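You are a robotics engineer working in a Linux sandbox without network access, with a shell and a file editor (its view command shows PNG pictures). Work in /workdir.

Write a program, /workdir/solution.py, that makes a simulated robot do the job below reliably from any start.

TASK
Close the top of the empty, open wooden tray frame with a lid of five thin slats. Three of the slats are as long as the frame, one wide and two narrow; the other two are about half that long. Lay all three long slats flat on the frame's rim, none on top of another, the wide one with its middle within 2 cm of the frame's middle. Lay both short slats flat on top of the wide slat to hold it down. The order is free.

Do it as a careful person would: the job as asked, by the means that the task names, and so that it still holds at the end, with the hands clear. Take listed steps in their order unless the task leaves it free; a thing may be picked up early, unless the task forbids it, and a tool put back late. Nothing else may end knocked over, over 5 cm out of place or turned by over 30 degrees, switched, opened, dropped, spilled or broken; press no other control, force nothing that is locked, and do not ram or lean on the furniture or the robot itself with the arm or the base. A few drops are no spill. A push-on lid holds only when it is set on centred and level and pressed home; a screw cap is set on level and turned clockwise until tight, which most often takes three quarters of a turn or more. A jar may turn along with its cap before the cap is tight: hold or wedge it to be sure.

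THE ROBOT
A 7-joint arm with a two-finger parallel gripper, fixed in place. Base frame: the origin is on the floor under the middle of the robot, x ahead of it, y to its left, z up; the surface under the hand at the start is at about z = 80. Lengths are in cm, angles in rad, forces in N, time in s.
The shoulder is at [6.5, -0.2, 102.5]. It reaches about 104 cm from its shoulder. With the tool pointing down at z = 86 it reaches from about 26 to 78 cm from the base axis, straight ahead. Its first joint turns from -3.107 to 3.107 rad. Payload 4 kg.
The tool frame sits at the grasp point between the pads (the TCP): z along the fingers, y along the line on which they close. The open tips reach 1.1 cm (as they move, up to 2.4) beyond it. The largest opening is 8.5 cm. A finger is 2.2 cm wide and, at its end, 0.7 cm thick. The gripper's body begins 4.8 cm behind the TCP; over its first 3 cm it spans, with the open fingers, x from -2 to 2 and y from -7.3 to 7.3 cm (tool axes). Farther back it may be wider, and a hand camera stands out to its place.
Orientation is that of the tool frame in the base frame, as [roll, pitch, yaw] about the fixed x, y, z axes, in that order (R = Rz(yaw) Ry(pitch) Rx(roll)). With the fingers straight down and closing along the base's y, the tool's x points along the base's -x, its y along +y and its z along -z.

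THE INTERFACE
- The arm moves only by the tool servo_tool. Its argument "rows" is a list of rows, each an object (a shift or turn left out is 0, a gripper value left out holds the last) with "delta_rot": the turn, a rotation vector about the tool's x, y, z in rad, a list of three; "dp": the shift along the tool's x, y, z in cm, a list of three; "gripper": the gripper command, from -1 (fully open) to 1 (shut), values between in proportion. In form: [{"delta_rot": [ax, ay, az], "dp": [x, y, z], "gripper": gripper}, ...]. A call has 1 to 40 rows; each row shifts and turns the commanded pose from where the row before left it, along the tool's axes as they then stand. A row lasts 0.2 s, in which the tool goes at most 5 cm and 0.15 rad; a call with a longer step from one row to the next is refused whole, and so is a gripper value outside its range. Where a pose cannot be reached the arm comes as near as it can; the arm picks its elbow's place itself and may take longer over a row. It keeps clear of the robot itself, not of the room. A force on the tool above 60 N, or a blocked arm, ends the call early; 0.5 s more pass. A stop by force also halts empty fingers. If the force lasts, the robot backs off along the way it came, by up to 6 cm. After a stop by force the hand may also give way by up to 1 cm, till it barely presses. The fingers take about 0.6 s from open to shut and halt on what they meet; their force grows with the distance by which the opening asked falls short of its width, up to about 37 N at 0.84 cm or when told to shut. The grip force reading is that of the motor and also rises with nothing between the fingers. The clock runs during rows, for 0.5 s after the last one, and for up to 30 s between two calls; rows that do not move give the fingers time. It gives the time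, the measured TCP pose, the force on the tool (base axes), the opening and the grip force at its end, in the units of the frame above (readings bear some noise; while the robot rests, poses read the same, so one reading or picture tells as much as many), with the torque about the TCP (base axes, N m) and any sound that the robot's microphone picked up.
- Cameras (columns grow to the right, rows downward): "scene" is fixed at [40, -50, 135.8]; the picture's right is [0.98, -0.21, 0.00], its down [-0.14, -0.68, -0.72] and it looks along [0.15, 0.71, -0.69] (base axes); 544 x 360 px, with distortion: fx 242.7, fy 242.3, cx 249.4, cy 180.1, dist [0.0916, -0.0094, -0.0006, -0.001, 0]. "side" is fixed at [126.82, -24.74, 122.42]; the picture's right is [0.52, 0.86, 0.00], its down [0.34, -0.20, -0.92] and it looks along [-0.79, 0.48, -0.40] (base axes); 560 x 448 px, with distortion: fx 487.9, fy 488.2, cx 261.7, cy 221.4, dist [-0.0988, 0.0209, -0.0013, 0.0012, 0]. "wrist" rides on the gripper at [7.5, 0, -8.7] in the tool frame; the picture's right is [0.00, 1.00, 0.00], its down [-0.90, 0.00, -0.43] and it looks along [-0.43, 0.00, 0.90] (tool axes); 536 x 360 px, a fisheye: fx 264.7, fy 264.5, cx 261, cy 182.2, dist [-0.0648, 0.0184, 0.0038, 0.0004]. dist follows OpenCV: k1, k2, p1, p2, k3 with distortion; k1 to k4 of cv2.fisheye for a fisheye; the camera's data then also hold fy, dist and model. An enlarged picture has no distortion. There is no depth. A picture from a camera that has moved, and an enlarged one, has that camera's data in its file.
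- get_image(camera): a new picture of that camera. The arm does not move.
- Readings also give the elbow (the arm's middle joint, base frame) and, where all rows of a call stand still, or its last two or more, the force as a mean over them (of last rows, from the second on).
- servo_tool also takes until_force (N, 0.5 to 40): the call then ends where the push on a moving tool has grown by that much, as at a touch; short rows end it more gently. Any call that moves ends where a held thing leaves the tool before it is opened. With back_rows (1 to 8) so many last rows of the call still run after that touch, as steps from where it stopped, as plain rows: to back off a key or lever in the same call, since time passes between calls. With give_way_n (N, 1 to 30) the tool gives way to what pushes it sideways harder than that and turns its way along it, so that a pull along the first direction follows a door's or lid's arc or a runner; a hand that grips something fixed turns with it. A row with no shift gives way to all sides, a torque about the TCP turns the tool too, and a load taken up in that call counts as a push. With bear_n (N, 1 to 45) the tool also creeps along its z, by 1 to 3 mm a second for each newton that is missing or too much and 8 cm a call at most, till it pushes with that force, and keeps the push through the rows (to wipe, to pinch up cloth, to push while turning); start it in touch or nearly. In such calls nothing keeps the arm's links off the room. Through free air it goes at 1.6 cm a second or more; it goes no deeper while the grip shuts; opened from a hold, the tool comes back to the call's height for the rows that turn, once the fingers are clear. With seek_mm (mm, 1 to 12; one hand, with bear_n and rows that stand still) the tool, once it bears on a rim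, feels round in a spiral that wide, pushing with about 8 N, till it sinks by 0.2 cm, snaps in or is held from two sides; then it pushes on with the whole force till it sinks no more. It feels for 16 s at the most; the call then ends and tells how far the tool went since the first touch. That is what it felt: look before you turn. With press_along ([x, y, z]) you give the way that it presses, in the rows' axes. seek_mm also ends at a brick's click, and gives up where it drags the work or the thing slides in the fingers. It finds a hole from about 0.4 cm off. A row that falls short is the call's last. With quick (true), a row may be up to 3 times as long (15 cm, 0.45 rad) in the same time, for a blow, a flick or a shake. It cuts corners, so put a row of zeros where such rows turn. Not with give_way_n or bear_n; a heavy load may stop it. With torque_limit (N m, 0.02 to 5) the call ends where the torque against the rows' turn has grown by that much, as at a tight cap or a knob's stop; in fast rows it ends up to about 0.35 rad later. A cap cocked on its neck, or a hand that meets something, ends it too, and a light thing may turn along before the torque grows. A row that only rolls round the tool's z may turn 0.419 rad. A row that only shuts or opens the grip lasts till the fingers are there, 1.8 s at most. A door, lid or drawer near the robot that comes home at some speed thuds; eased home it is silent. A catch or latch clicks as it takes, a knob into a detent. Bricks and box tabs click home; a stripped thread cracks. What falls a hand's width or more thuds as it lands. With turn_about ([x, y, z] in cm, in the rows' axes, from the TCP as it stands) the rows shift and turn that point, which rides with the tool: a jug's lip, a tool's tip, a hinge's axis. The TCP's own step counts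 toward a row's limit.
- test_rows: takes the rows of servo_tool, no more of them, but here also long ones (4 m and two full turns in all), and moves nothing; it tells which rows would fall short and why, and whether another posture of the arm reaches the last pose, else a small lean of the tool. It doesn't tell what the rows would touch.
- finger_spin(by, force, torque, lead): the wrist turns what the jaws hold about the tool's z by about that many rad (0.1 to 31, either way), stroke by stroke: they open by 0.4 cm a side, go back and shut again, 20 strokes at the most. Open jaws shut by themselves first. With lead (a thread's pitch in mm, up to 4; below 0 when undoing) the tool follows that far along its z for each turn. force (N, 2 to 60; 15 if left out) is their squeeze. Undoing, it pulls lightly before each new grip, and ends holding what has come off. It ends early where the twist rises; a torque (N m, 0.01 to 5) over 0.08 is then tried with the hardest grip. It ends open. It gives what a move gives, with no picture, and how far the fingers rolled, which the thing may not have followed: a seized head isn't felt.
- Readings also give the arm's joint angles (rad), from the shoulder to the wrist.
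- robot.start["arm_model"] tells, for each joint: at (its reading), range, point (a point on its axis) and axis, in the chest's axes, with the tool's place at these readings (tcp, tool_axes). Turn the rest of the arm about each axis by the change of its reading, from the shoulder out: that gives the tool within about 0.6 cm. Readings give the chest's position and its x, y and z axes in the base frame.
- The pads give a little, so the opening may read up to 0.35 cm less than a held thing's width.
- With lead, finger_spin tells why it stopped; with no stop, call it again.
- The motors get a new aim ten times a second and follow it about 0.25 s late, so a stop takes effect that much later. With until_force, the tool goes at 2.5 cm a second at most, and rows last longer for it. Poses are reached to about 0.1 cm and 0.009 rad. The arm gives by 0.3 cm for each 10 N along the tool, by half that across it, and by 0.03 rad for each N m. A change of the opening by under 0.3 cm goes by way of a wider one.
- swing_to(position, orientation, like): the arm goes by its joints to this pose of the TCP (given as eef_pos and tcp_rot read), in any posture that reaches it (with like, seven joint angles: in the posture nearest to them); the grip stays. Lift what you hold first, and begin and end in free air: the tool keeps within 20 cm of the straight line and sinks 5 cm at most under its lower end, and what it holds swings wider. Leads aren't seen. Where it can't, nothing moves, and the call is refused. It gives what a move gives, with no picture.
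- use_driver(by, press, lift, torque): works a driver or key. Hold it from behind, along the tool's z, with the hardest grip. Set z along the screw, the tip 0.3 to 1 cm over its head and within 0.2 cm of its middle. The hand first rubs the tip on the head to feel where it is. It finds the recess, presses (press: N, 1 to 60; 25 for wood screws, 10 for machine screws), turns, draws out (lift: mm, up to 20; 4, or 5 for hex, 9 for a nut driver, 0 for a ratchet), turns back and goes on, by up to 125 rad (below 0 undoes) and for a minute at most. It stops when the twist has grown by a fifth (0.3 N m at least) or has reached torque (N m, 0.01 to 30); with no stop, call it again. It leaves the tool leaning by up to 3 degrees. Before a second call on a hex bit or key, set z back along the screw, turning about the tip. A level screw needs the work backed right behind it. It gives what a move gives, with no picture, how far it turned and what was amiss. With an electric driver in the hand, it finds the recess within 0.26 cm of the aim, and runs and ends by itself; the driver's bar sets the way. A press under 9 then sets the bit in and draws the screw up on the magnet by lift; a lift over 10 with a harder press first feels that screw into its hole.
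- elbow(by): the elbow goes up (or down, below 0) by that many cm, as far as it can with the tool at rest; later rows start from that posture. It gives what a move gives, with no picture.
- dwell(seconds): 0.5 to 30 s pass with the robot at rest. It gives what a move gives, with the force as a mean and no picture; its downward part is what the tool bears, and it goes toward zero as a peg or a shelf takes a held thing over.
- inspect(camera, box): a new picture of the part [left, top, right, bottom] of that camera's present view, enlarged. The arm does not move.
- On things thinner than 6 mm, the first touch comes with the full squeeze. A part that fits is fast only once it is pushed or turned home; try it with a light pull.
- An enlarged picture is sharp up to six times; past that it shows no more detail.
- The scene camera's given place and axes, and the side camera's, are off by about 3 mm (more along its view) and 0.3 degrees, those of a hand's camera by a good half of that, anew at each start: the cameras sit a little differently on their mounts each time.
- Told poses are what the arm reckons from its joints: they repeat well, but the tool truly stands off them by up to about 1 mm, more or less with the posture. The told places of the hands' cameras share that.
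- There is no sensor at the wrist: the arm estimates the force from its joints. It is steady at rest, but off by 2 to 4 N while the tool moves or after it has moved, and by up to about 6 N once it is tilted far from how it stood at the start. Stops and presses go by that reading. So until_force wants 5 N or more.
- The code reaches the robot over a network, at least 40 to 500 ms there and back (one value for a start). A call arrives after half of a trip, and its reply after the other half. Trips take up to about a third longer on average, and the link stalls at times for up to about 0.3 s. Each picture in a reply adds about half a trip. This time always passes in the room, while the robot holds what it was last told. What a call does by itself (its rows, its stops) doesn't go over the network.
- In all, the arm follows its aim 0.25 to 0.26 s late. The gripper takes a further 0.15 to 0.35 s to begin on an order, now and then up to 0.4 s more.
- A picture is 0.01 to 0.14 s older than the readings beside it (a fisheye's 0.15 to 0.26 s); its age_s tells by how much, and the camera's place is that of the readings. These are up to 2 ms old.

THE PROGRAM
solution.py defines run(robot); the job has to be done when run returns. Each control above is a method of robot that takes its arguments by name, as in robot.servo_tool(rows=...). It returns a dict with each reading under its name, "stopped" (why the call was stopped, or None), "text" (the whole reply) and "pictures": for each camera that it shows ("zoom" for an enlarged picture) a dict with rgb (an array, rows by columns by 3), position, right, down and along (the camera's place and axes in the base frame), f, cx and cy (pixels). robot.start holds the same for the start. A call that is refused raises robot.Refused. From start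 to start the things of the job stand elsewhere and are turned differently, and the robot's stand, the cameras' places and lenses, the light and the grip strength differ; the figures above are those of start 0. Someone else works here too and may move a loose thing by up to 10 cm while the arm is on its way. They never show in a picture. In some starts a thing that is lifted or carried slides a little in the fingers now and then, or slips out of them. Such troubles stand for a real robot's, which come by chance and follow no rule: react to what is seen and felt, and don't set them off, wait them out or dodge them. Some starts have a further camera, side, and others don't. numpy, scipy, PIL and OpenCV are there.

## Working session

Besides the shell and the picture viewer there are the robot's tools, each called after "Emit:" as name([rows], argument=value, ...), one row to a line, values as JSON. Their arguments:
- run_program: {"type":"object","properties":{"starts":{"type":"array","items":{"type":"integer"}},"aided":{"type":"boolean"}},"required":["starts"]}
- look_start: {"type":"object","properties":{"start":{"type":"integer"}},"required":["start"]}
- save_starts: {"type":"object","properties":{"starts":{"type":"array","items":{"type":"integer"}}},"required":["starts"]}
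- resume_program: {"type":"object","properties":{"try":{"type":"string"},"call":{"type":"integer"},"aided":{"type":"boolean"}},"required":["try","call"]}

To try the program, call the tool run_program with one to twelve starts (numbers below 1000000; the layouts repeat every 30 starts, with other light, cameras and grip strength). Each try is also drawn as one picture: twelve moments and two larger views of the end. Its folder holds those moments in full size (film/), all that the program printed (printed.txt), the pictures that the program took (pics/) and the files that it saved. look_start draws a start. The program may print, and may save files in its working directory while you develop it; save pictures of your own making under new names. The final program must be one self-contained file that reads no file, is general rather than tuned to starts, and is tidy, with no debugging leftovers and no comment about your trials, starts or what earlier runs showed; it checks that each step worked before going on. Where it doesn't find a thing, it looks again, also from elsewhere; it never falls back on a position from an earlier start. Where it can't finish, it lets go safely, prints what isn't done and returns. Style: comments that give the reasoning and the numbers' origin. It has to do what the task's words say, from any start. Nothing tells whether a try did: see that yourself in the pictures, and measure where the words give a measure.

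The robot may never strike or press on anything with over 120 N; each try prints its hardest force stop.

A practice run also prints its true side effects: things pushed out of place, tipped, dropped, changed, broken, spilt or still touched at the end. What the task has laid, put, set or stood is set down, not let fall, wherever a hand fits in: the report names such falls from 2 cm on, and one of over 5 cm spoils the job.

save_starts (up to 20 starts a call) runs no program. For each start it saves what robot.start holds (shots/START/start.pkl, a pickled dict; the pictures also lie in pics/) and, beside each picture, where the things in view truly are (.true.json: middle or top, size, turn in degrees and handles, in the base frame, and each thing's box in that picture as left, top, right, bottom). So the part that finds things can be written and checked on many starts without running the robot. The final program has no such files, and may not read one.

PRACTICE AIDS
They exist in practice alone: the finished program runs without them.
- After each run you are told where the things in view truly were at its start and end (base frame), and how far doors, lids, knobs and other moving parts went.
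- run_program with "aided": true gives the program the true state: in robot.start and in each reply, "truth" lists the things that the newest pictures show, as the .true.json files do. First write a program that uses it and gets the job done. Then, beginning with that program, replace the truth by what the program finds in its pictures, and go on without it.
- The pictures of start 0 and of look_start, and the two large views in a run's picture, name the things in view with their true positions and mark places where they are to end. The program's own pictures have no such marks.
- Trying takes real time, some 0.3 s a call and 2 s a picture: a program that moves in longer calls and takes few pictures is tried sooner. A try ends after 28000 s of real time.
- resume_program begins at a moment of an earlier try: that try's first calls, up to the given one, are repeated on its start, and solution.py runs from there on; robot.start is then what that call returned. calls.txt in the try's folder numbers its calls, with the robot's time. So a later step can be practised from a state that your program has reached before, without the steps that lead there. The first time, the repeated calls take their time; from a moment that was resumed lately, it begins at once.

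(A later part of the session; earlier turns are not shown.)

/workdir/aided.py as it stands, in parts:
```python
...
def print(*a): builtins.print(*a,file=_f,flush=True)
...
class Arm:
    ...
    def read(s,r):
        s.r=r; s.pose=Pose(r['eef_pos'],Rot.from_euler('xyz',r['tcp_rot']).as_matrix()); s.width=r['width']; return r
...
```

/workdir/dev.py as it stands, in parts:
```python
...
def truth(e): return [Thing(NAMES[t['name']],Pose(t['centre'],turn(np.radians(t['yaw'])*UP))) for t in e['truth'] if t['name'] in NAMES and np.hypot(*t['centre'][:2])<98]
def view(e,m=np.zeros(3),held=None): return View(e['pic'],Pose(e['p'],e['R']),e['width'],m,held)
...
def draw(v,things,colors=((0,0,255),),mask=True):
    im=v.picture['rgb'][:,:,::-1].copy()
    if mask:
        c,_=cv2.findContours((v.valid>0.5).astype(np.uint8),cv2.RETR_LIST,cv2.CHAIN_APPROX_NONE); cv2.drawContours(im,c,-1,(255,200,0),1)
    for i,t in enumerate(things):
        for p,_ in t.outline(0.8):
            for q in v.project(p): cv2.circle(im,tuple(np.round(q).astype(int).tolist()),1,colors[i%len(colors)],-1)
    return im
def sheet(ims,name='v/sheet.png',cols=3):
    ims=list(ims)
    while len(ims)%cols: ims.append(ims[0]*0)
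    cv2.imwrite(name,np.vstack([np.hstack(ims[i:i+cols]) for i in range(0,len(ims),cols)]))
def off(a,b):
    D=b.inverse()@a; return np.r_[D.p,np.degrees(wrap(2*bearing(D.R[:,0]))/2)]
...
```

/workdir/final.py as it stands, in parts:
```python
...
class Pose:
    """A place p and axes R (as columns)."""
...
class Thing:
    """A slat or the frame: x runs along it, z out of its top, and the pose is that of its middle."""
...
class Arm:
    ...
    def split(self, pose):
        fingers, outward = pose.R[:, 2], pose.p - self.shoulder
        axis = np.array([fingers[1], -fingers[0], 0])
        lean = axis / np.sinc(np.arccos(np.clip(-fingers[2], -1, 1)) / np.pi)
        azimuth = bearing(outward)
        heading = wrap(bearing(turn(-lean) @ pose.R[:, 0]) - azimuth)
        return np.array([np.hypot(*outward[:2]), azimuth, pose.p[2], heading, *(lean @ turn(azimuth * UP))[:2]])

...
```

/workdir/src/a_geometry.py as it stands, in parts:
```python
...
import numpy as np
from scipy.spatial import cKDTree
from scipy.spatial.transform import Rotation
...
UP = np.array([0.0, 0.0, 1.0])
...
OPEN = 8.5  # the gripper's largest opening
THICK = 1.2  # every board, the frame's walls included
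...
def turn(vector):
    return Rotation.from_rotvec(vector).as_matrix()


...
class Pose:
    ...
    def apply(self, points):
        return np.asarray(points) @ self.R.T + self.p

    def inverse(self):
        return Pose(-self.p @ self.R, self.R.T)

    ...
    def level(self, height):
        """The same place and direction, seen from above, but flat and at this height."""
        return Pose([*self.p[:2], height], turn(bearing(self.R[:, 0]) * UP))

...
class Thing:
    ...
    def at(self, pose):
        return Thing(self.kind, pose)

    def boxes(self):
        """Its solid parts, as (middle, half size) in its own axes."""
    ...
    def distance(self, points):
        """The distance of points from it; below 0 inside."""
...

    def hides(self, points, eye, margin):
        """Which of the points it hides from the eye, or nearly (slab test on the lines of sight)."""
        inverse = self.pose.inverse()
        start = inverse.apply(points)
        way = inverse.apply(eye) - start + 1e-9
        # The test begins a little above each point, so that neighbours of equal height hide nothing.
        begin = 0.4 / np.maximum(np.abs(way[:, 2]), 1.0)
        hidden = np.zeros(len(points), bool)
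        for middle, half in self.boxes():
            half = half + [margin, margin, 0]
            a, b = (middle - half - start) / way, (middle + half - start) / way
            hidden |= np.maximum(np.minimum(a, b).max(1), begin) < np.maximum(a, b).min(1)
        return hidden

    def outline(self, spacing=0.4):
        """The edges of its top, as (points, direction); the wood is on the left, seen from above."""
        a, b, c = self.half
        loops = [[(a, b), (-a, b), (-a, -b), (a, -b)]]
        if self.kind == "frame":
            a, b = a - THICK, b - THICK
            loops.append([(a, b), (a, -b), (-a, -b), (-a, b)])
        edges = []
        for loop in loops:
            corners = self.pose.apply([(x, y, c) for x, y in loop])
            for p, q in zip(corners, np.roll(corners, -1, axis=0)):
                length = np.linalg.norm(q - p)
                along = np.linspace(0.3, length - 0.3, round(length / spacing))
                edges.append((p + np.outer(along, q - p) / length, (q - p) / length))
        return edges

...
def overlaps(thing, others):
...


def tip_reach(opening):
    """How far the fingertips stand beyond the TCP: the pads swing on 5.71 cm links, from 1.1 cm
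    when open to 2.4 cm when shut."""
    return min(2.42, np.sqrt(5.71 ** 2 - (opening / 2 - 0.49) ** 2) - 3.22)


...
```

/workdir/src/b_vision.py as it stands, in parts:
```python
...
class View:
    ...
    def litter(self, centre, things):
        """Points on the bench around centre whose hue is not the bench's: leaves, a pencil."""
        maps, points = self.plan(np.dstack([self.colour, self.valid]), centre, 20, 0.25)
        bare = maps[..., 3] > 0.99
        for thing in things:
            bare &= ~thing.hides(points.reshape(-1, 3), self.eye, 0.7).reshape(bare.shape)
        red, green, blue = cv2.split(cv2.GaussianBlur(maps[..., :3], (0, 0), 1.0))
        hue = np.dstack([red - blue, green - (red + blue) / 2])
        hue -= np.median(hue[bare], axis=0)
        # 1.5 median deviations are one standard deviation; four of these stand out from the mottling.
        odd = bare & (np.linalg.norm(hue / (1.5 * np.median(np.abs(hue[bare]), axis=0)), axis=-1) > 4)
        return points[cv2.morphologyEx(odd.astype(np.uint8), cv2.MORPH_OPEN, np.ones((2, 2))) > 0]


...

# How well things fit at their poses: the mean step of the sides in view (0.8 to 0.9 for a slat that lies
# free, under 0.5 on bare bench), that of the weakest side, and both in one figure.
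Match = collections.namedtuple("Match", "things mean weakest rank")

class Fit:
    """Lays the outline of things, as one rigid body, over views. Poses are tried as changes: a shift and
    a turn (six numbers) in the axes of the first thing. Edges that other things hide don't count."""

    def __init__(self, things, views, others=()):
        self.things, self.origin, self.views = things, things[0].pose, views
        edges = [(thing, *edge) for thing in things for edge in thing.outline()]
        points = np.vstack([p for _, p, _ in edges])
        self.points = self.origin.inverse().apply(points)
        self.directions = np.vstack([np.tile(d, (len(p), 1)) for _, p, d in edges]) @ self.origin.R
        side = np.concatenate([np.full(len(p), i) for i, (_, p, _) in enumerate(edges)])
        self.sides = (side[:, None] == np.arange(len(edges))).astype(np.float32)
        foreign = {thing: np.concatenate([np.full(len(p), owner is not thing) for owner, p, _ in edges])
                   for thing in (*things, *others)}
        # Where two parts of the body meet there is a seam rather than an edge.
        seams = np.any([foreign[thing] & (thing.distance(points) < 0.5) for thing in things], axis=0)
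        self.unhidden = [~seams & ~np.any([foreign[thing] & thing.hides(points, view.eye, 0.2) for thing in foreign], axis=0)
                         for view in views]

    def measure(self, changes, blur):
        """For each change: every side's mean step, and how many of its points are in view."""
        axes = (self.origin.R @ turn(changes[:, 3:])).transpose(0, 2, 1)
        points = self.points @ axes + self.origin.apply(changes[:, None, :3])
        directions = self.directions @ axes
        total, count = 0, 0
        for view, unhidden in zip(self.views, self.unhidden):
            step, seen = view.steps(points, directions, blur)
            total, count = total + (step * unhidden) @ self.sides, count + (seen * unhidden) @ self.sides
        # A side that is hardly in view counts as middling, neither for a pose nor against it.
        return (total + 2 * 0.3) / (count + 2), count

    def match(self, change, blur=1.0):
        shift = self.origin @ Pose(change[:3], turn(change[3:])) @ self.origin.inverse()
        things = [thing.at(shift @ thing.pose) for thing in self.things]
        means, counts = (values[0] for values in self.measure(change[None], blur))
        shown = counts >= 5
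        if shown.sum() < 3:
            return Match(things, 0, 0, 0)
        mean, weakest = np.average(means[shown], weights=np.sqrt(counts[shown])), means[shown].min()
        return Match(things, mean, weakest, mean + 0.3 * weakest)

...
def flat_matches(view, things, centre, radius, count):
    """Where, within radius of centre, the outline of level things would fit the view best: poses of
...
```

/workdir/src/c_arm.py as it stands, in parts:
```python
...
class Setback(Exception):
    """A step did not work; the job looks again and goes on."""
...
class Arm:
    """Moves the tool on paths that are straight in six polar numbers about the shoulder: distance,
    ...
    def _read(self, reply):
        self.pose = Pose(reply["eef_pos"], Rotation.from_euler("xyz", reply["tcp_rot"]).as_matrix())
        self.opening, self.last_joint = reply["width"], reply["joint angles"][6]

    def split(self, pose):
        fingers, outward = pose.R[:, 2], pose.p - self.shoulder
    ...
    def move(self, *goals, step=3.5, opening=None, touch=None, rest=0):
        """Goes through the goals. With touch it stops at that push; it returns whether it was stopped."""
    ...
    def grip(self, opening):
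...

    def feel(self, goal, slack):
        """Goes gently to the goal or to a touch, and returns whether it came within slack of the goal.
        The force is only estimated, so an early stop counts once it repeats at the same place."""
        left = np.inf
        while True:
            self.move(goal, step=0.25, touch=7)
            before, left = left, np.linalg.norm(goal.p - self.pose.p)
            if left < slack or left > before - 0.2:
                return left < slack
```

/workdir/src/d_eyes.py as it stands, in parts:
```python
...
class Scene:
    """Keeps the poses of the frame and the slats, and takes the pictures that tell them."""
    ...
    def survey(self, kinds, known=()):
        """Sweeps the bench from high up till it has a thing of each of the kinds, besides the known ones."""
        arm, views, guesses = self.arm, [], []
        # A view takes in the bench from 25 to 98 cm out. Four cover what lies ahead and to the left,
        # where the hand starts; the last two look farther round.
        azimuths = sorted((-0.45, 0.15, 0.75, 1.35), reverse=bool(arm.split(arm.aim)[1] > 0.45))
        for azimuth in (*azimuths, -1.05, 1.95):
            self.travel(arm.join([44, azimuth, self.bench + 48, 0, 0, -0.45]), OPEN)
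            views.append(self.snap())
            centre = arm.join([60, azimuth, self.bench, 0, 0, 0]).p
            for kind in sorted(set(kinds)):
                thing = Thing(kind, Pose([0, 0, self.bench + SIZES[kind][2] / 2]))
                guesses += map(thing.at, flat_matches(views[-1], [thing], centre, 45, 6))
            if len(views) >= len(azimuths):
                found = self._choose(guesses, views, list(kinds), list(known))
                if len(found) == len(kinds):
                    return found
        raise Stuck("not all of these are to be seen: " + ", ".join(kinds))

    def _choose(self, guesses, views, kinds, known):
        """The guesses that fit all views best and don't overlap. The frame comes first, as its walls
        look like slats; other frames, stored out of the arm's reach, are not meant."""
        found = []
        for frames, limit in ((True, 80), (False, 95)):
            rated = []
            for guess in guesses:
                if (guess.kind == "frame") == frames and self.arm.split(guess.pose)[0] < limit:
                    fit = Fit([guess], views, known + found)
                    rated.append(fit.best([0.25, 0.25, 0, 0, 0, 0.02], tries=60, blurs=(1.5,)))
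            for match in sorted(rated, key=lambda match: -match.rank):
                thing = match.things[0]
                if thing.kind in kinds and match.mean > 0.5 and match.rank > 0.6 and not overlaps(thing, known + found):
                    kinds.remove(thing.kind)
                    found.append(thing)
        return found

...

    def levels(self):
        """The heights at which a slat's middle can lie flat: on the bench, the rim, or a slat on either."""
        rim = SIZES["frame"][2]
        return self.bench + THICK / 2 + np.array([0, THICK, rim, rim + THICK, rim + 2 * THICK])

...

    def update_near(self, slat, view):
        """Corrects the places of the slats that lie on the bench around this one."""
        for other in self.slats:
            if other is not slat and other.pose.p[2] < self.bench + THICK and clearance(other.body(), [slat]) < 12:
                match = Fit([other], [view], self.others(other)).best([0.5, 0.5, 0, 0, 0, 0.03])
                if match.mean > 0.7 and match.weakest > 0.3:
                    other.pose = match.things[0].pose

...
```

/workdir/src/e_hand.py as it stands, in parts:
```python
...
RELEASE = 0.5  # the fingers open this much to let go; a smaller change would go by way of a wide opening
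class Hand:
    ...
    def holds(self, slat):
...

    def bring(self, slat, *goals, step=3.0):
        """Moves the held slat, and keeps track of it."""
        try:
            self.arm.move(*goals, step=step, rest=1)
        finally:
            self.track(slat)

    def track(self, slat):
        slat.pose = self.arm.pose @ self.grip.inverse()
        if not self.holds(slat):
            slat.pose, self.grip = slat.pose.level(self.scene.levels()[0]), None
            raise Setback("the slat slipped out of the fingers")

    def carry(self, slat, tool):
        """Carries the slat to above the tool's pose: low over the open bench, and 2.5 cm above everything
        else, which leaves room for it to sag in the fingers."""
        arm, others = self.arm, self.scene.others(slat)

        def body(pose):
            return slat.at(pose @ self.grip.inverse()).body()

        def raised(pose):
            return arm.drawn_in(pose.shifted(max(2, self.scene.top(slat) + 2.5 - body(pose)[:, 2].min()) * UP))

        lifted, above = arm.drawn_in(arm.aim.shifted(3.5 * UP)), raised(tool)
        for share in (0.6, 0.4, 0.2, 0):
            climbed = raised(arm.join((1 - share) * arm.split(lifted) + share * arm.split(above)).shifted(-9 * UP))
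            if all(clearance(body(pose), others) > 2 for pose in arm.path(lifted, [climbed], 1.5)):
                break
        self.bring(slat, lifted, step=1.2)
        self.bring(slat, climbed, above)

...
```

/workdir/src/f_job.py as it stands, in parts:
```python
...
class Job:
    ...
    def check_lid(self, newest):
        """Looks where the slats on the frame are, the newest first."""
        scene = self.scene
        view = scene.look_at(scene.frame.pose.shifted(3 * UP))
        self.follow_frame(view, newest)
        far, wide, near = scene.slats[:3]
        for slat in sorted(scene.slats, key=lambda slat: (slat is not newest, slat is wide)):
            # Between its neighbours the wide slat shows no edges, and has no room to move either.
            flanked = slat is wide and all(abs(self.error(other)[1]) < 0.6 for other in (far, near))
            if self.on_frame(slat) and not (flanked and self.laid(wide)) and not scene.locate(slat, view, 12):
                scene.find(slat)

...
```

```bash
cd /workdir && echo ---25; grep -m1 -B8 RECOVER runs/009_start25/trace.txt | cut -c1-300; echo ---7; grep -m1 -B8 RECOVER runs/009_start7/trace.txt | cut -c1-300; echo ---3; grep -v '   #' runs/009_start3/trace.txt | tail -52 | cut -c1-170
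```

```text
---25
  247   PIC 33 survey
  250     #119 rows 10  p [ 49.53   6.63 127.99] w 8.48 F [0.7, -1.4, -0.9] q [-0.3  0.1 -0.5  1.2  0.   1.5 -0. ] 
  250   PIC 34 survey
  254     #121 rows 10  p [ 45.63 -19.12 128.  ] w 8.48 F [0.9, -1.5, 0.1] q [-0.6  0.  -0.2  1.2  0.   1.5  0. ] 
  254   PIC 35 survey
  257     #123 rows 10  p [ 27.81 -38.15 128.06] w 8.48 F [-1.4, -1.1, -0.9] q [-0.9  0.   0.1  1.2 -0.   1.5  0. ] 
  257   PIC 36 survey
  266     #125 rows 40  p [  5.52  44.05 128.14] w 8.48 F [0.9, -0.8, -0.8] q [ 0.5  0.2 -1.5  1.1  0.4  1.5 -0.2]  out of reach, approached as far as the arm can: row 34 (row 34: the arm would meet the robot's body; short by 2.2 cm and 0.052 rad)
  266 RECOVER short
---7
  136   PIC 18 survey
  140     #60 rows 10  p [ 49.54   6.54 127.98] w 8.52 F [-2.5, 2.8, 0.7] q [-0.3  0.  -0.5  1.2  0.   1.5 -0. ] 
  140   PIC 19 survey
  143     #62 rows 10  p [ 45.59 -19.21 128.  ] w 8.52 F [-2.9, 2.3, 0.9] q [-0.6  0.  -0.2  1.2  0.   1.5 -0. ] 
  143   PIC 20 survey
  147     #64 rows 10  p [ 27.91 -38.15 128.03] w 8.52 F [-2.2, 0.8, 2.1] q [-0.9  0.   0.2  1.2 -0.   1.5  0. ] 
  147   PIC 21 survey
  156     #66 rows 40  p [  3.89  43.99 128.07] w 8.52 F [-3.2, 0.5, -0.5] q [ 0.5  0.2 -1.5  1.1  0.4  1.5 -0.3]  out of reach, approached as far as the arm can: row 34 (row 34: the arm would meet the robot's body; short by 0.6 cm and 0.017 rad)
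  156 RECOVER wide
---3
  194   FOLLOW False 4 old 0.66 new 0.66 [ 0.01 -0.01] (best 0.66/-0.04) n5 err [-0.18  0.02  0.  ] 0.7 tilt 0/0
  194   LOCATE narrow True [52.45 38.52 85.2 ] q 0.78/0.70 n3 err [-0.11  0.07 -0.  ] 0.9 tilt 0/0
  194   LOCATE narrow True [46.62 29.53 85.56] q 0.74/0.67 n3 err [-0.03  0.09  0.35] 0.3 tilt 9/0
  194   LOCATE wide True [49.71 33.66 85.61] q 0.69/0.62 n3 err [ 0.07 -0.13  0.45] 1.3 tilt 13/0
  194 LID [0.02 0.26 0.  ] [inf inf inf] [inf inf inf]
  194 PUTBACK narrow
  197   PIC 28 find
  197   LOCATE narrow True [46.57 29.51 85.51] q 0.73/0.64 n3 err [-0.07  0.07  0.29] 1.2 tilt 15/0
  197   GRASP tilt 10 x -0.4 roll 15 open 6.4 h 1.9 stretch 48.9
  204   PIC 29 pick
  204   CONFIRM False (best 0.54/0.30) n1 err [-0.07  0.07  0.29] 1.2 tilt 15/0
  212   PIC 30 find
  212   LOCATE narrow True [46.45 29.51 85.2 ] q 0.70/0.45 n3 err [-0.13 -0.08  0.  ] 0.5 tilt 0/0
  212   GRASP tilt 0 x 6.0 roll 4 open 6.4 h -1.1 stretch 52.6
  214   PIC 31 pick
  214   CONFIRM True q 0.83/0.78 n1 err [-0.16 -0.11  0.  ] 0.8 tilt 0/0
  219 RECOVER narrow
  220 RECOVER narrow
  223   PIC 32 find
  223   LOCATE narrow False [46.41 29.5  85.2 ] (best 0.79/0.63) n27 err [-0.16 -2.41  0.  ] -4.2 tilt 0/0 BAD
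  227   PIC 33 find
  227   LOCATE narrow True [55.33 45.25 85.26] q 0.86/0.82 n27 err [-0.49 -3.39  3.57] 0.9 tilt 15/171 BAD
  232   PIC 34 find
  232   LOCATE narrow True [56.92 47.09 80.89] q 0.87/0.70 n27 err [-0.03  0.09  0.  ] 0.6 tilt 7/171
  236   PIC 35 find
  236   LOCATE narrow True [56.89 46.99 80.88] q 0.87/0.68 n3 err [-0.01 -0.01 -0.03] 0.5 tilt 7/171
  239   PIC 36 check_lid
  239   FOLLOW False 2 old 0.34 new 0.37 [-0.02 -0.14] (best 0.36/-0.08) n5 err [-0.18  0.02  0.  ] 0.7 tilt 0/0
  239   LOCATE narrow False [52.45 38.52 85.2 ] (best 0.89/0.83) n27 err [-0.22  8.45 -0.  ] -4.1 tilt 0/0 BAD
  244   PIC 37 find
  244   LOCATE narrow False [52.45 38.52 85.2 ] (best 0.87/0.85) n27 err [-0.22  8.45 -0.  ] -4.1 tilt 0/0 BAD
  248   PIC 38 find
  248   LOCATE narrow True [55.69 45.89 85.95] q 0.75/0.52 n27 err [-0.93 -2.95  4.31] 1.7 tilt 18/171 BAD
  253   PIC 39 find
  253   LOCATE narrow True [56.24 46.79 85.1 ] q 0.76/0.50 n3 err [-0.6  -2.37  3.49] 0.7 tilt 27/171 BAD
  253   LOCATE wide False [49.71 33.66 85.61] (best 0.67/0.37) n27 err [ 0.14 -2.43  0.83] -2.7 tilt 13/0 BAD
  257   PIC 40 find
  257   LOCATE wide False [49.71 33.66 85.61] (best 0.70/0.37) n27 err [ 0.14 -2.43  0.83] -2.7 tilt 13/0 BAD
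  262   PIC 41 find
  262   LOCATE wide True [48.69 32.47 87.68] q 0.60/0.19 n27 err [-0.58 -3.81  2.81] -0.6 tilt 12/0 BAD
  267   PIC 42 find
  267   LOCATE wide False [48.69 32.47 87.68] (best 0.66/0.34) n27 err [-0.58 -3.81  2.81] -0.6 tilt 12/0 BAD
  272   PIC 43 find
  272   LOCATE wide True [48.51 32.49 88.14] q 0.63/0.22 n27 err [-0.81 -3.75  3.35] -0.4 tilt 12/0 BAD
  276   PIC 44 find
  276   LOCATE wide False [48.51 32.49 88.14] (best 0.75/0.54) n27 err [-0.81 -3.75  3.35] -0.4 tilt 12/0 BAD
  281   PIC 45 find
  281   LOCATE wide True [48.49 32.5  88.49] q 0.64/0.21 n27 err [-0.78 -3.7   3.73] -0.4 tilt 10/0 BAD
  286   PIC 46 find
  286   LOCATE wide False [48.49 32.5  88.49] (best 0.67/0.36) n27 err [-0.78 -3.7   3.73] -0.4 tilt 10/0 BAD
  290   PIC 47 find
  290   LOCATE wide True [48.42 32.49 88.5 ] q 0.64/0.22 n27 err [-0.86 -3.69  3.78] -0.2 tilt 11/0 BAD
```

```bash
cd /workdir && for s in 11 7 25; do echo --$s; grep -v '   #' runs/009_start$s/trace.txt | grep -m1 -B7 -A1 'LOCATE.*False' | cut -c1-150; done; echo --8; grep -v '   #' runs/009_start8/trace.txt | sed -n 22,62p | cut -c1-150
cat > pics.py <<'E'
exec(open('dev.py').read())
import sys
ims=[]
for a in sys.argv[1:]:
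    r,s,i=a.split(':')[:3]; e=pickle.load(open(f'runs/{r}_start{s}/log.pkl','rb'))[int(i)]
    v=view(e,e['mount']); im=draw(v,[Thing(k,Pose(p,R)) for k,p,R in e['model']] if a.count(':')>2 else [],mask=False); cv2.putText(im,f"{a} {e['tag']}",(5,20),0,0.6,(0,255,255),2); ims.append(im)
sheet(ims)
E
python3 pics.py 009:11:14 009:11:15 009:3:27 009:8:36 009:7:15 009:8:10 009:8:11 009:8:12 009:8:13
```

```text
--11
   96   FOLLOW False 2 old 0.82 new 0.82 [-0.04  0.01] (best 0.82/0.09) n2 err [ 0.04 -0.08  0.  ] -0.3 tilt 0/0
   96   LOCATE wide True [52.34 38.1  85.2 ] q 0.81/0.29 n27 err [ 0.03 -0.12 -0.  ] -0.5 tilt 0/0
   96   LOCATE narrow True [57.4  43.03 85.2 ] q 0.85/0.58 n3 err [ 0.06 -0.19  0.  ] -0.1 tilt 0/0
   96 LID [ 0.13 -0.08  0.  ] [ 0.07 -1.95 -0.  ]
   96 SLIDE wide [0.71 0.7  0.  ] 1.95 7.5
  113   PIC 14 check_lid
  113   FOLLOW False 2 old 0.65 new 0.73 [0.12 0.1 ] (best 0.73/0.41) n2 err [ 0.04 -0.08  0.  ] -0.3 tilt 0/0
  113   LOCATE wide False [53.71 39.45 85.2 ] (best 0.63/0.32) n27 err [-0.03 -0.09 -0.  ] -0.5 tilt 0/0
  116   PIC 15 find
--7
   98   FOLLOW False 2 old 0.82 new 0.82 [-0.02  0.01] (best 0.82/0.07) n2 err [-0.   -0.03 -0.  ] -0.1 tilt 0/0
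   98   LOCATE wide True [48.95 34.66 85.2 ] q 0.87/0.59 n3 err [-0.07  0.01 -0.  ] 0.0 tilt 0/0
   98   LOCATE narrow True [53.9  39.69 85.2 ] q 0.84/0.54 n3 err [ 0.01 -0.   -0.  ] -0.2 tilt 0/0
   98 LID [ 0.07 -0.01 -0.  ] [ 0.15 -1.87  0.  ]
   98 SLIDE wide [0.71 0.71 0.  ] 1.87 7.5
  114   PIC 14 check_lid
  114   FOLLOW False 2 old 0.59 new 0.67 [0.1  0.13] (best 0.67/0.25) n5 err [-0.   -0.03 -0.  ] -0.1 tilt 0/0
  114   LOCATE wide False [50.27 35.97 85.2 ] (best 0.71/0.34) n27 err [-0.14 -0.04 -0.  ] 0.0 tilt 0/0
  119   PIC 15 find
--25
  170   CONFIRM True q 0.87/0.68 n1 err [-0.16 -0.05  0.  ] -0.7 tilt 0/0
  179   PIC 22 lay
  179   FOLLOW False 4 old 0.78 new 0.80 [ 0.03 -0.02] (best 0.80/0.69) n2 err [ 0.01 -0.18  0.  ] 0.3 tilt 0/0
  179   SET roll 6 [67.24 35.64 88.34]
  188   PIC 23 check_lid
  188   FOLLOW False 4 old 0.65 new 0.67 [ 0.04 -0.06] (best 0.67/-0.11) n5 err [ 0.01 -0.18  0.  ] 0.3 tilt 0/0
  188   LOCATE short True [67.31 35.61 86.4 ] q 0.85/0.73 n3 err [ 0.13 -0.03 -0.  ] 0.4 tilt 0/0
  188   LOCATE narrow False [68.6  27.03 85.2 ] (best 0.66/0.36) n27 err [ 0.14  0.09 -0.  ] 0.2 tilt 0/0
  193   PIC 24 find
--8
   62   PIC 8 lay
   62   FOLLOW False 1 old 0.83 new 0.84 [-0.   -0.05] (best 0.84/0.75) n2 err [-0.04 -0.01  0.  ] -0.3 tilt 0/0
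   62   SET roll 4 [64.87 41.23 87.09]
   72   PIC 9 check_lid
   72   FOLLOW False 1 old 0.85 new 0.85 [-0.02 -0.03] (best 0.85/0.51) n2 err [-0.04 -0.01  0.  ] 0.7 tilt 0/0
   72   LOCATE narrow True [64.93 41.19 85.2 ] q 0.82/0.51 n3 err [ 0.03  0.01 -0.  ] 0.2 tilt 0/0
   72 LID [ 0.08 -0.15 -0.01]
   72 LAY wide (0, 0)
   80   PIC 10 find
   80   LOCATE wide True [24.24 47.95 80.6 ] q 0.90/0.81 n3 err [ 0.01 -0.06  0.  ] -0.0 tilt 0/0
   80   GRASP tilt 0 x 0.0 roll 0 open 7.8 h 1.1 stretch 52.4
   82   PIC 11 pick
   82   CONFIRM True q 0.89/0.76 n1 err [-0.11 -0.06  0.  ] 0.0 tilt 0/0
   96   PIC 12 lay
   96   FOLLOW False 2 old 0.81 new 0.81 [-0.02  0.02] (best 0.81/0.63) n2 err [-0.04 -0.01  0.  ] 0.7 tilt 0/0
   96   SET roll 0 [59.41 36.2  86.64]
  106   PIC 13 check_lid
  106   FOLLOW False 2 old 0.82 new 0.83 [-0.01  0.02] (best 0.83/0.17) n2 err [-0.04 -0.01  0.  ] -0.3 tilt 0/0
  106   LOCATE wide True [59.59 35.97 84.11] q 0.92/0.89 n27 err [ 0.1  -0.04 -1.1 ] 0.1 tilt 3/0 BAD
  106   LOCATE narrow True [64.91 41.22 85.2 ] q 0.85/0.59 n3 err [-0.01  0.02 -0.  ] 0.2 tilt 0/0
  106 LID [ 0.04 -0.15 -0.01] [inf inf inf]
  106 LAY wide (0, 0)
  110   PIC 14 find
  110   LOCATE wide True [59.52 36.02 86.65] q 0.75/0.69 n27 err [-0.13 -0.3   1.41] -0.3 tilt 13/0 BAD
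  110   GRASP tilt 0 x 0.0 roll 10 open 7.8 h -1.4 stretch 70.9
  114   PIC 15 pick
  114   CONFIRM False (best 0.42/0.24) n1 err [-0.13 -0.3   1.41] -0.3 tilt 13/0 BAD
  118   PIC 16 find
  118   LOCATE wide True [59.52 35.98 87.14] q 0.74/0.58 n3 err [-0.22 -0.56  1.85] -0.3 tilt 18/0 BAD
  118   GRASP tilt 0 x 0.0 roll 12 open 7.8 h -1.4 stretch 71.5
  120   PIC 17 pick
  120   CONFIRM False (best 0.41/0.15) n1 err [-0.22 -0.56  1.85] -0.3 tilt 18/0 BAD
  128 RECOVER wide
  132   PIC 18 find
  132   LOCATE wide True [59.54 35.99 87.23] q 0.74/0.58 n3 err [-0.24 -0.58  1.93] -0.3 tilt 18/0 BAD
  134   PIC 19 check_lid
  134   FOLLOW False 2 old 0.86 new 0.86 [0.02 0.01] (best 0.86/0.55) n2 err [-0.04 -0.01  0.  ] -0.3 tilt 0/0
  134   LOCATE narrow True [64.95 41.23 85.2 ] q 0.84/0.55 n3 err [ 0.01  0.06 -0.  ] 0.2 tilt 0/0
  134   LOCATE wide True [59.53 36.06 87.16] q 0.70/0.44 n3 err [-0.22 -0.59  1.85] -0.4 tilt 19/0 BAD
  134 LID [ 0.05 -0.11 -0.01] [inf inf inf]
  134 LAY wide (0, 0)
```

View /workdir/v/sheet.png

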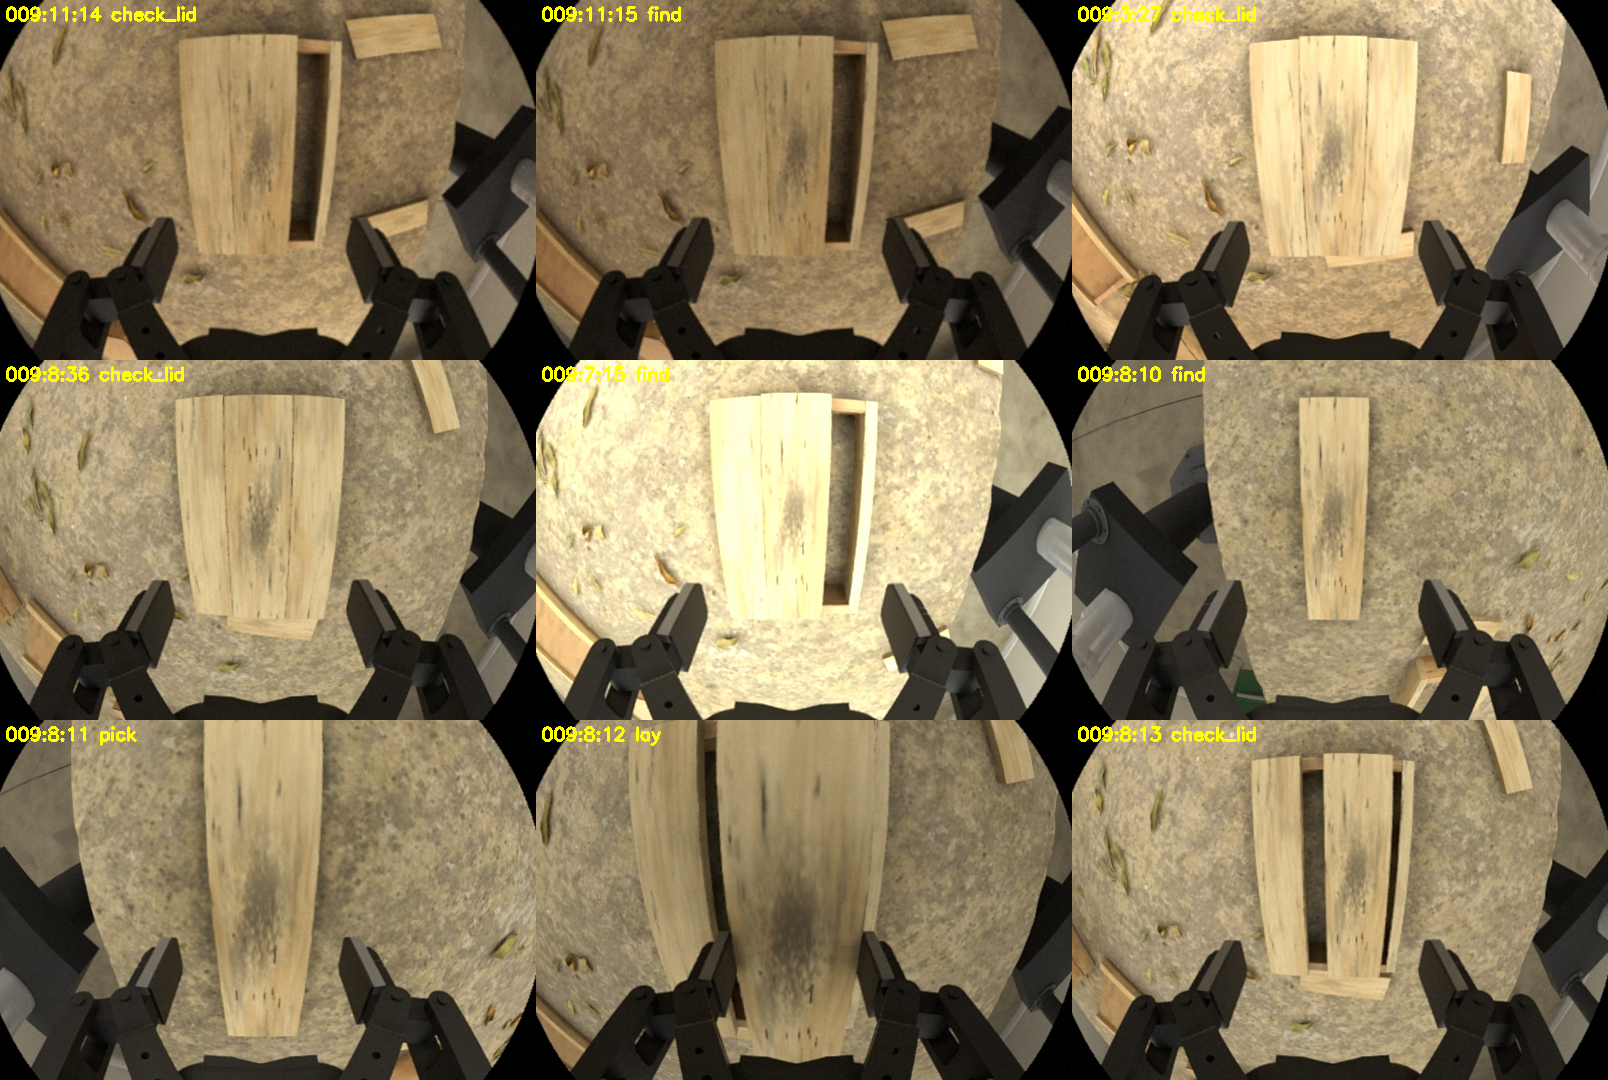

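```bash
cd /workdir && python3 - <<'E'
a=open('src/a_geometry.py').read()
i=a.index("    def hides("); j=a.index("    def outline(")
a=a[:i]+'''    def height(self, points):
        """The height of its top over each of the points; minus infinity where it isn't over them."""
        normal, top = self.pose.R[:, 2], self.pose.apply(self.half * UP)
        z = top[2] - (points[:, :2] - top[:2]) @ normal[:2] / normal[2]
        return np.where(self.distance(np.c_[points[:, :2], z]) < 0.01, z, -np.inf)

    def in_sight(self, points, eye, low, high, margin):
        """Whether it comes within margin of the line of sight through each point, somewhere from low to
        high above the point (the slab test)."""
        start = self.pose.inverse().apply(points)
        way = ((eye - points) / (eye - points)[:, 2:]) @ self.pose.R + 1e-9
        met = np.zeros(len(points), bool)
        for middle, half in self.boxes():
            half = half + [margin, margin, 0]
            a, b = (middle - half - start) / way, (middle + half - start) / way
            met |= np.maximum(np.minimum(a, b).max(1), low) < np.minimum(np.maximum(a, b).min(1), high)
        return met

'''+a[j:]
a=a.replace('''def tip_reach(''','''def resting(slat, others, bench):
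    """The slat as it would lie if let down on the others and the bench: its underside is the plane
    that stays above them all and is lowest at its middle."""
    # Its outermost 0.3 cm are left out, so that a small error doesn't perch it on a neighbour.
    x, y = np.meshgrid(*(np.linspace(0.3 - h, h - 0.3, round(h / 0.2)) for h in slat.half[:2]))
    points = slat.pose.apply(np.c_[x.ravel(), y.ravel(), np.full(x.size, -THICK / 2)])
    floor = np.max([np.full(len(points), bench), *(other.height(points) for other in others)], axis=0)
    middle = points.mean(0)
    plane = linprog(UP, -np.c_[(points - middle)[:, :2], np.ones(len(points))], -floor, bounds=(None, None)).x
    normal = np.array([-plane[0], -plane[1], 1]) / np.hypot(np.hypot(*plane[:2]), 1)
    across = np.cross(normal, slat.pose.R[:, 0])
    across /= np.linalg.norm(across)
    return slat.at(Pose([*middle[:2], plane[2]] + normal * THICK / 2, np.c_[np.cross(across, normal), across, normal]))


def tip_reach(''')
a=a.replace("from scipy.spatial import","from scipy.optimize import linprog\nfrom scipy.spatial import")
open('src/a_geometry.py','w').write(a)

b=open('src/b_vision.py').read()
b=b.replace("~thing.hides(points.reshape(-1, 3), self.eye, 0.7)","~thing.in_sight(points.reshape(-1, 3), self.eye, 0, 20, 0.7)")
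old=b[b.index("        foreign = {"):b.index("    def measure(")]
new='''        owners = np.array([owner for owner, p, _ in edges for _ in p])
        self.telling = np.ones((len(views), len(points)), bool)
        for thing in (*things, *others):
            foreign = owners != thing
            self.telling &= ~(foreign & (thing.distance(points) < 0.5))
            for telling, view in zip(self.telling, views):
                telling &= ~(foreign & thing.in_sight(points, view.eye, 0.4, 20, 0.2))
                if thing.kind != "frame":
                    telling &= ~(foreign & thing.in_sight(points, view.eye, -20, -2.6, 0.2))

'''
b=b.replace(old,new).replace("self.unhidden","self.telling").replace("unhidden","telling")
b=b.replace('''a turn (six numbers) in the axes of the first thing. Edges that other things hide don't count."""''','''a turn (six numbers) in the axes of the first thing. An edge tells nothing where it is hidden, where it
    meets a neighbour in a seam, or where a slat lies behind it too far down to be in its shadow."""''')
b=b.replace('''# How well things fit at their poses: the mean step of the sides in view (0.8 to 0.9 for a slat that lies
# free, under 0.5 on bare bench), that of the weakest side, and both in one figure.
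Match = collections.namedtuple("Match", "things mean weakest rank")''','''# How well things fit at their poses: the number of sides in view, their mean step (0.8 to 0.9 on a slat,
# under 0.5 on bare bench), that of the weakest one, and both in one figure.
Match = collections.namedtuple("Match", "things sides mean weakest rank")''')
b=b.replace('''        if shown.sum() < 3:
            return Match(things, 0, 0, 0)''','''        if shown.sum() < 2:
            return Match(things, 0, 0, 0, 0)''').replace("Match(things, mean, weakest, mean + 0.3 * weakest)","Match(things, shown.sum(), mean, weakest, mean + 0.3 * weakest)")
open('src/b_vision.py','w').write(b)

d=open('src/d_eyes.py').read()
i=d.index("    def levels("); j=d.index("    def update_near(")
d=d[:i]+'''    def _search(self, slat, view, radius):
        """Matches of the slat within radius of its place, in poses in which it can rest on the others."""
        others = self.others(slat)
        # Its middle is on the bench, half way up where it leans on the frame, on the rim, or on the lid.
        for height in self.bench + np.array([0.6, 2.9, 5.2, 6.4]):
            for pose in flat_matches(view, [slat.at(slat.pose.level(height))], slat.pose.p, radius, 3):
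                thing = resting(slat.at(pose), others, self.bench)
                if abs(thing.pose.p[2] - height) < 1.6:
                    for spread in (0.8, 0.4, 0.2):
                        fit = Fit([resting(thing, others, self.bench)], [view], others)
                        match = fit.best([spread, 0.6 * spread, 0, 0, 0, 0.06 * spread], tries=120)
                        thing = match.things[0]
                    yield match

    def locate(self, slat, view, radius, enough=0.6):
        """Sets the slat's pose from the view and returns whether it was seen. Unless it is plainly where
        it was, it is sought within radius; another place has to fit clearly better, on every side."""
        near = best = Fit([slat], [view], self.others(slat)).best([0.5, 0.4, 0, 0, 0, 0.03])
        if near.mean < 0.7 or near.weakest < 0.3:
            for match in self._search(slat, view, radius):
                if match.sides > 2 and match.mean > 0.62 and match.weakest > 0.2:
                    if match.rank > max(best.rank, near.rank + 0.1):
                        best = match
        if best.mean > enough:
            slat.pose = best.things[0].pose
        return best.mean > enough

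'''+d[j:]
d=d.replace("if thing.kind in kinds and match.mean > 0.5 and match.rank > 0.6 and not overlaps(thing, known + found):","if thing.kind in kinds and match.sides > 2 and match.rank > 0.6 and not overlaps(thing, known + found):")
d=d.replace('''        # where the hand starts; the last two look farther round.''','''        # where the hand starts; the rest look between these and farther round.''').replace("(*azimuths, -1.05, 1.95)","(*azimuths, 1.05, 0.45, -0.15, -1.05)")
open('src/d_eyes.py','w').write(d)

h=open('src/e_hand.py').read()
i=h.index("    def bring("); j=h.index("    def carry(")
h=h[:i]+'''    def bring(self, slat, *goals, step=3.0):
        """Moves the held slat."""
        try:
            self.arm.move(*goals, step=step, rest=1)
        finally:
            self.track(slat)

    def track(self, slat):
        """Keeps the held slat's pose, or guesses where it lies if it has slipped out."""
        slat.pose = self.arm.pose @ self.grip.inverse()
        if self.arm.lost or not self.holds(slat):
            slat.pose, self.grip = resting(slat, self.scene.others(slat), self.scene.bench).pose, None
            if self.arm.opening > 1:
                self.arm.grip(min(OPEN, self.arm.opening + RELEASE))
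            raise Setback("the slat slipped out of the fingers")

'''+h[j:]
open('src/e_hand.py','w').write(h)
c=open('src/c_arm.py').read()
c=c.replace('''reply["joint angles"][6]
''','''reply["joint angles"][6]
        self.lost = "left the tool" in (reply["stopped"] or "")
''').replace("            if left < slack or left > before - 0.2:","            if left < slack or left > before - 0.2 or self.lost:")
open('src/c_arm.py','w').write(c)
f=open('src/f_job.py').read()
f=f.replace("not scene.locate(slat, view, 12):","not scene.locate(slat, view, 12, 0.4):")
open('src/f_job.py','w').write(f)
E
cat > t8.py <<'E'
# replay: locate every slat that is on the frame, from near-true beliefs
exec(open('dev.py').read())
import sys
rng=np.random.default_rng(0)
for d in sorted(sum([glob.glob(f'runs/{a}*/log.pkl') for a in sys.argv[1:]],[])):
    L=pickle.load(open(d,'rb')); out=[]; known={}
    for i,e in enumerate(L[:45]):
        if e['tag']!='check_lid': continue
        T=truth(e); tilts=[t['tilt'] for t in e['truth'] if 'slat' in t['name']]
        if any(2<t<178 for t in tilts): continue
        S=Scene(Stub,Arm(Stub)); S.frame=[t for t in T if t.kind=='frame'][0]; tr=[t for t in T if t.kind!='frame']
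        S.slats=[t.at(t.pose@Pose([*rng.normal(0,.12,2),0],turn(UP*rng.normal(0,.005)))) for t in tr]; v=view(e,e['mount'])
        on=[t for t in tr if t.pose.p[2]>84]
        for s,t in zip(S.slats,tr):
            if t.pose.p[2]<84: continue
            if s.kind=='wide' and sum(o.kind=='narrow' and np.linalg.norm(o.pose.p-t.pose.p)<5.9 for o in on)==2: continue
            near=Fit([s],[v],S.others(s)).best([0.5, 0.4, 0, 0, 0, 0.03])
            ok=S.locate(s,v,12,0.4); o=off(s.pose,t.pose)
            out.append((near.mean,near.weakest,*np.abs(o)))
            if not ok or np.abs(o[:3]).max()>0.35 or near.mean<0.65: print('   ',i,s.kind,ok,o,near.sides,'%.2f/%.2f'%(near.mean,near.weakest),np.degrees(s.pose.slope).round())
    out=np.array(out); print(d,len(out),'min q',out[:,:2].min(0),'max err',out[:,2:].max(0),flush=True)
E
python3 t8.py 008 009
```

```text
runs/008_start1/log.pkl 21 min q [0.81 0.47] max err [0.08 0.09 0.   0.72]
runs/008_start2/log.pkl 17 min q [0.83 0.64] max err [0.15 0.14 0.   0.38]
runs/009_start11/log.pkl 5 min q [0.72 0.2 ] max err [0.08 0.19 0.   0.81]
runs/009_start12/log.pkl 14 min q [0.75 0.37] max err [0.12 0.17 0.   0.74]
runs/009_start13/log.pkl 20 min q [0.77 0.52] max err [0.14 0.09 0.   0.67]
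runs/009_start21/log.pkl 19 min q [0.74 0.43] max err [0.12 0.14 0.   0.95]
runs/009_start24/log.pkl 17 min q [0.76 0.63] max err [0.2  0.09 0.   0.69]
    28 narrow True [ 0.6  -5.79  2.4   1.45] 3 0.57/0.03 0.0
    28 short False [-0.01  0.14  0.   -0.04] 0 0.00/0.00 0.0
    28 short False [0.05 0.04 0.   0.08] 0 0.00/0.00 0.0
    38 narrow True [0.67 0.1  0.   0.14] 3 0.54/-0.00 0.0
runs/009_start25/log.pkl 21 min q [ 0.   -0.05] max err [0.67 5.79 2.4  1.45]
runs/009_start27/log.pkl 18 min q [0.77 0.38] max err [0.21 0.06 0.   0.31]
runs/009_start3/log.pkl 14 min q [0.81 0.51] max err [0.17 0.09 0.   0.9 ]
runs/009_start7/log.pkl 5 min q [0.7  0.38] max err [0.11 0.03 0.   0.55]
runs/009_start8/log.pkl 16 min q [0.83 0.64] max err [0.09 0.04 0.   0.5 ]
```

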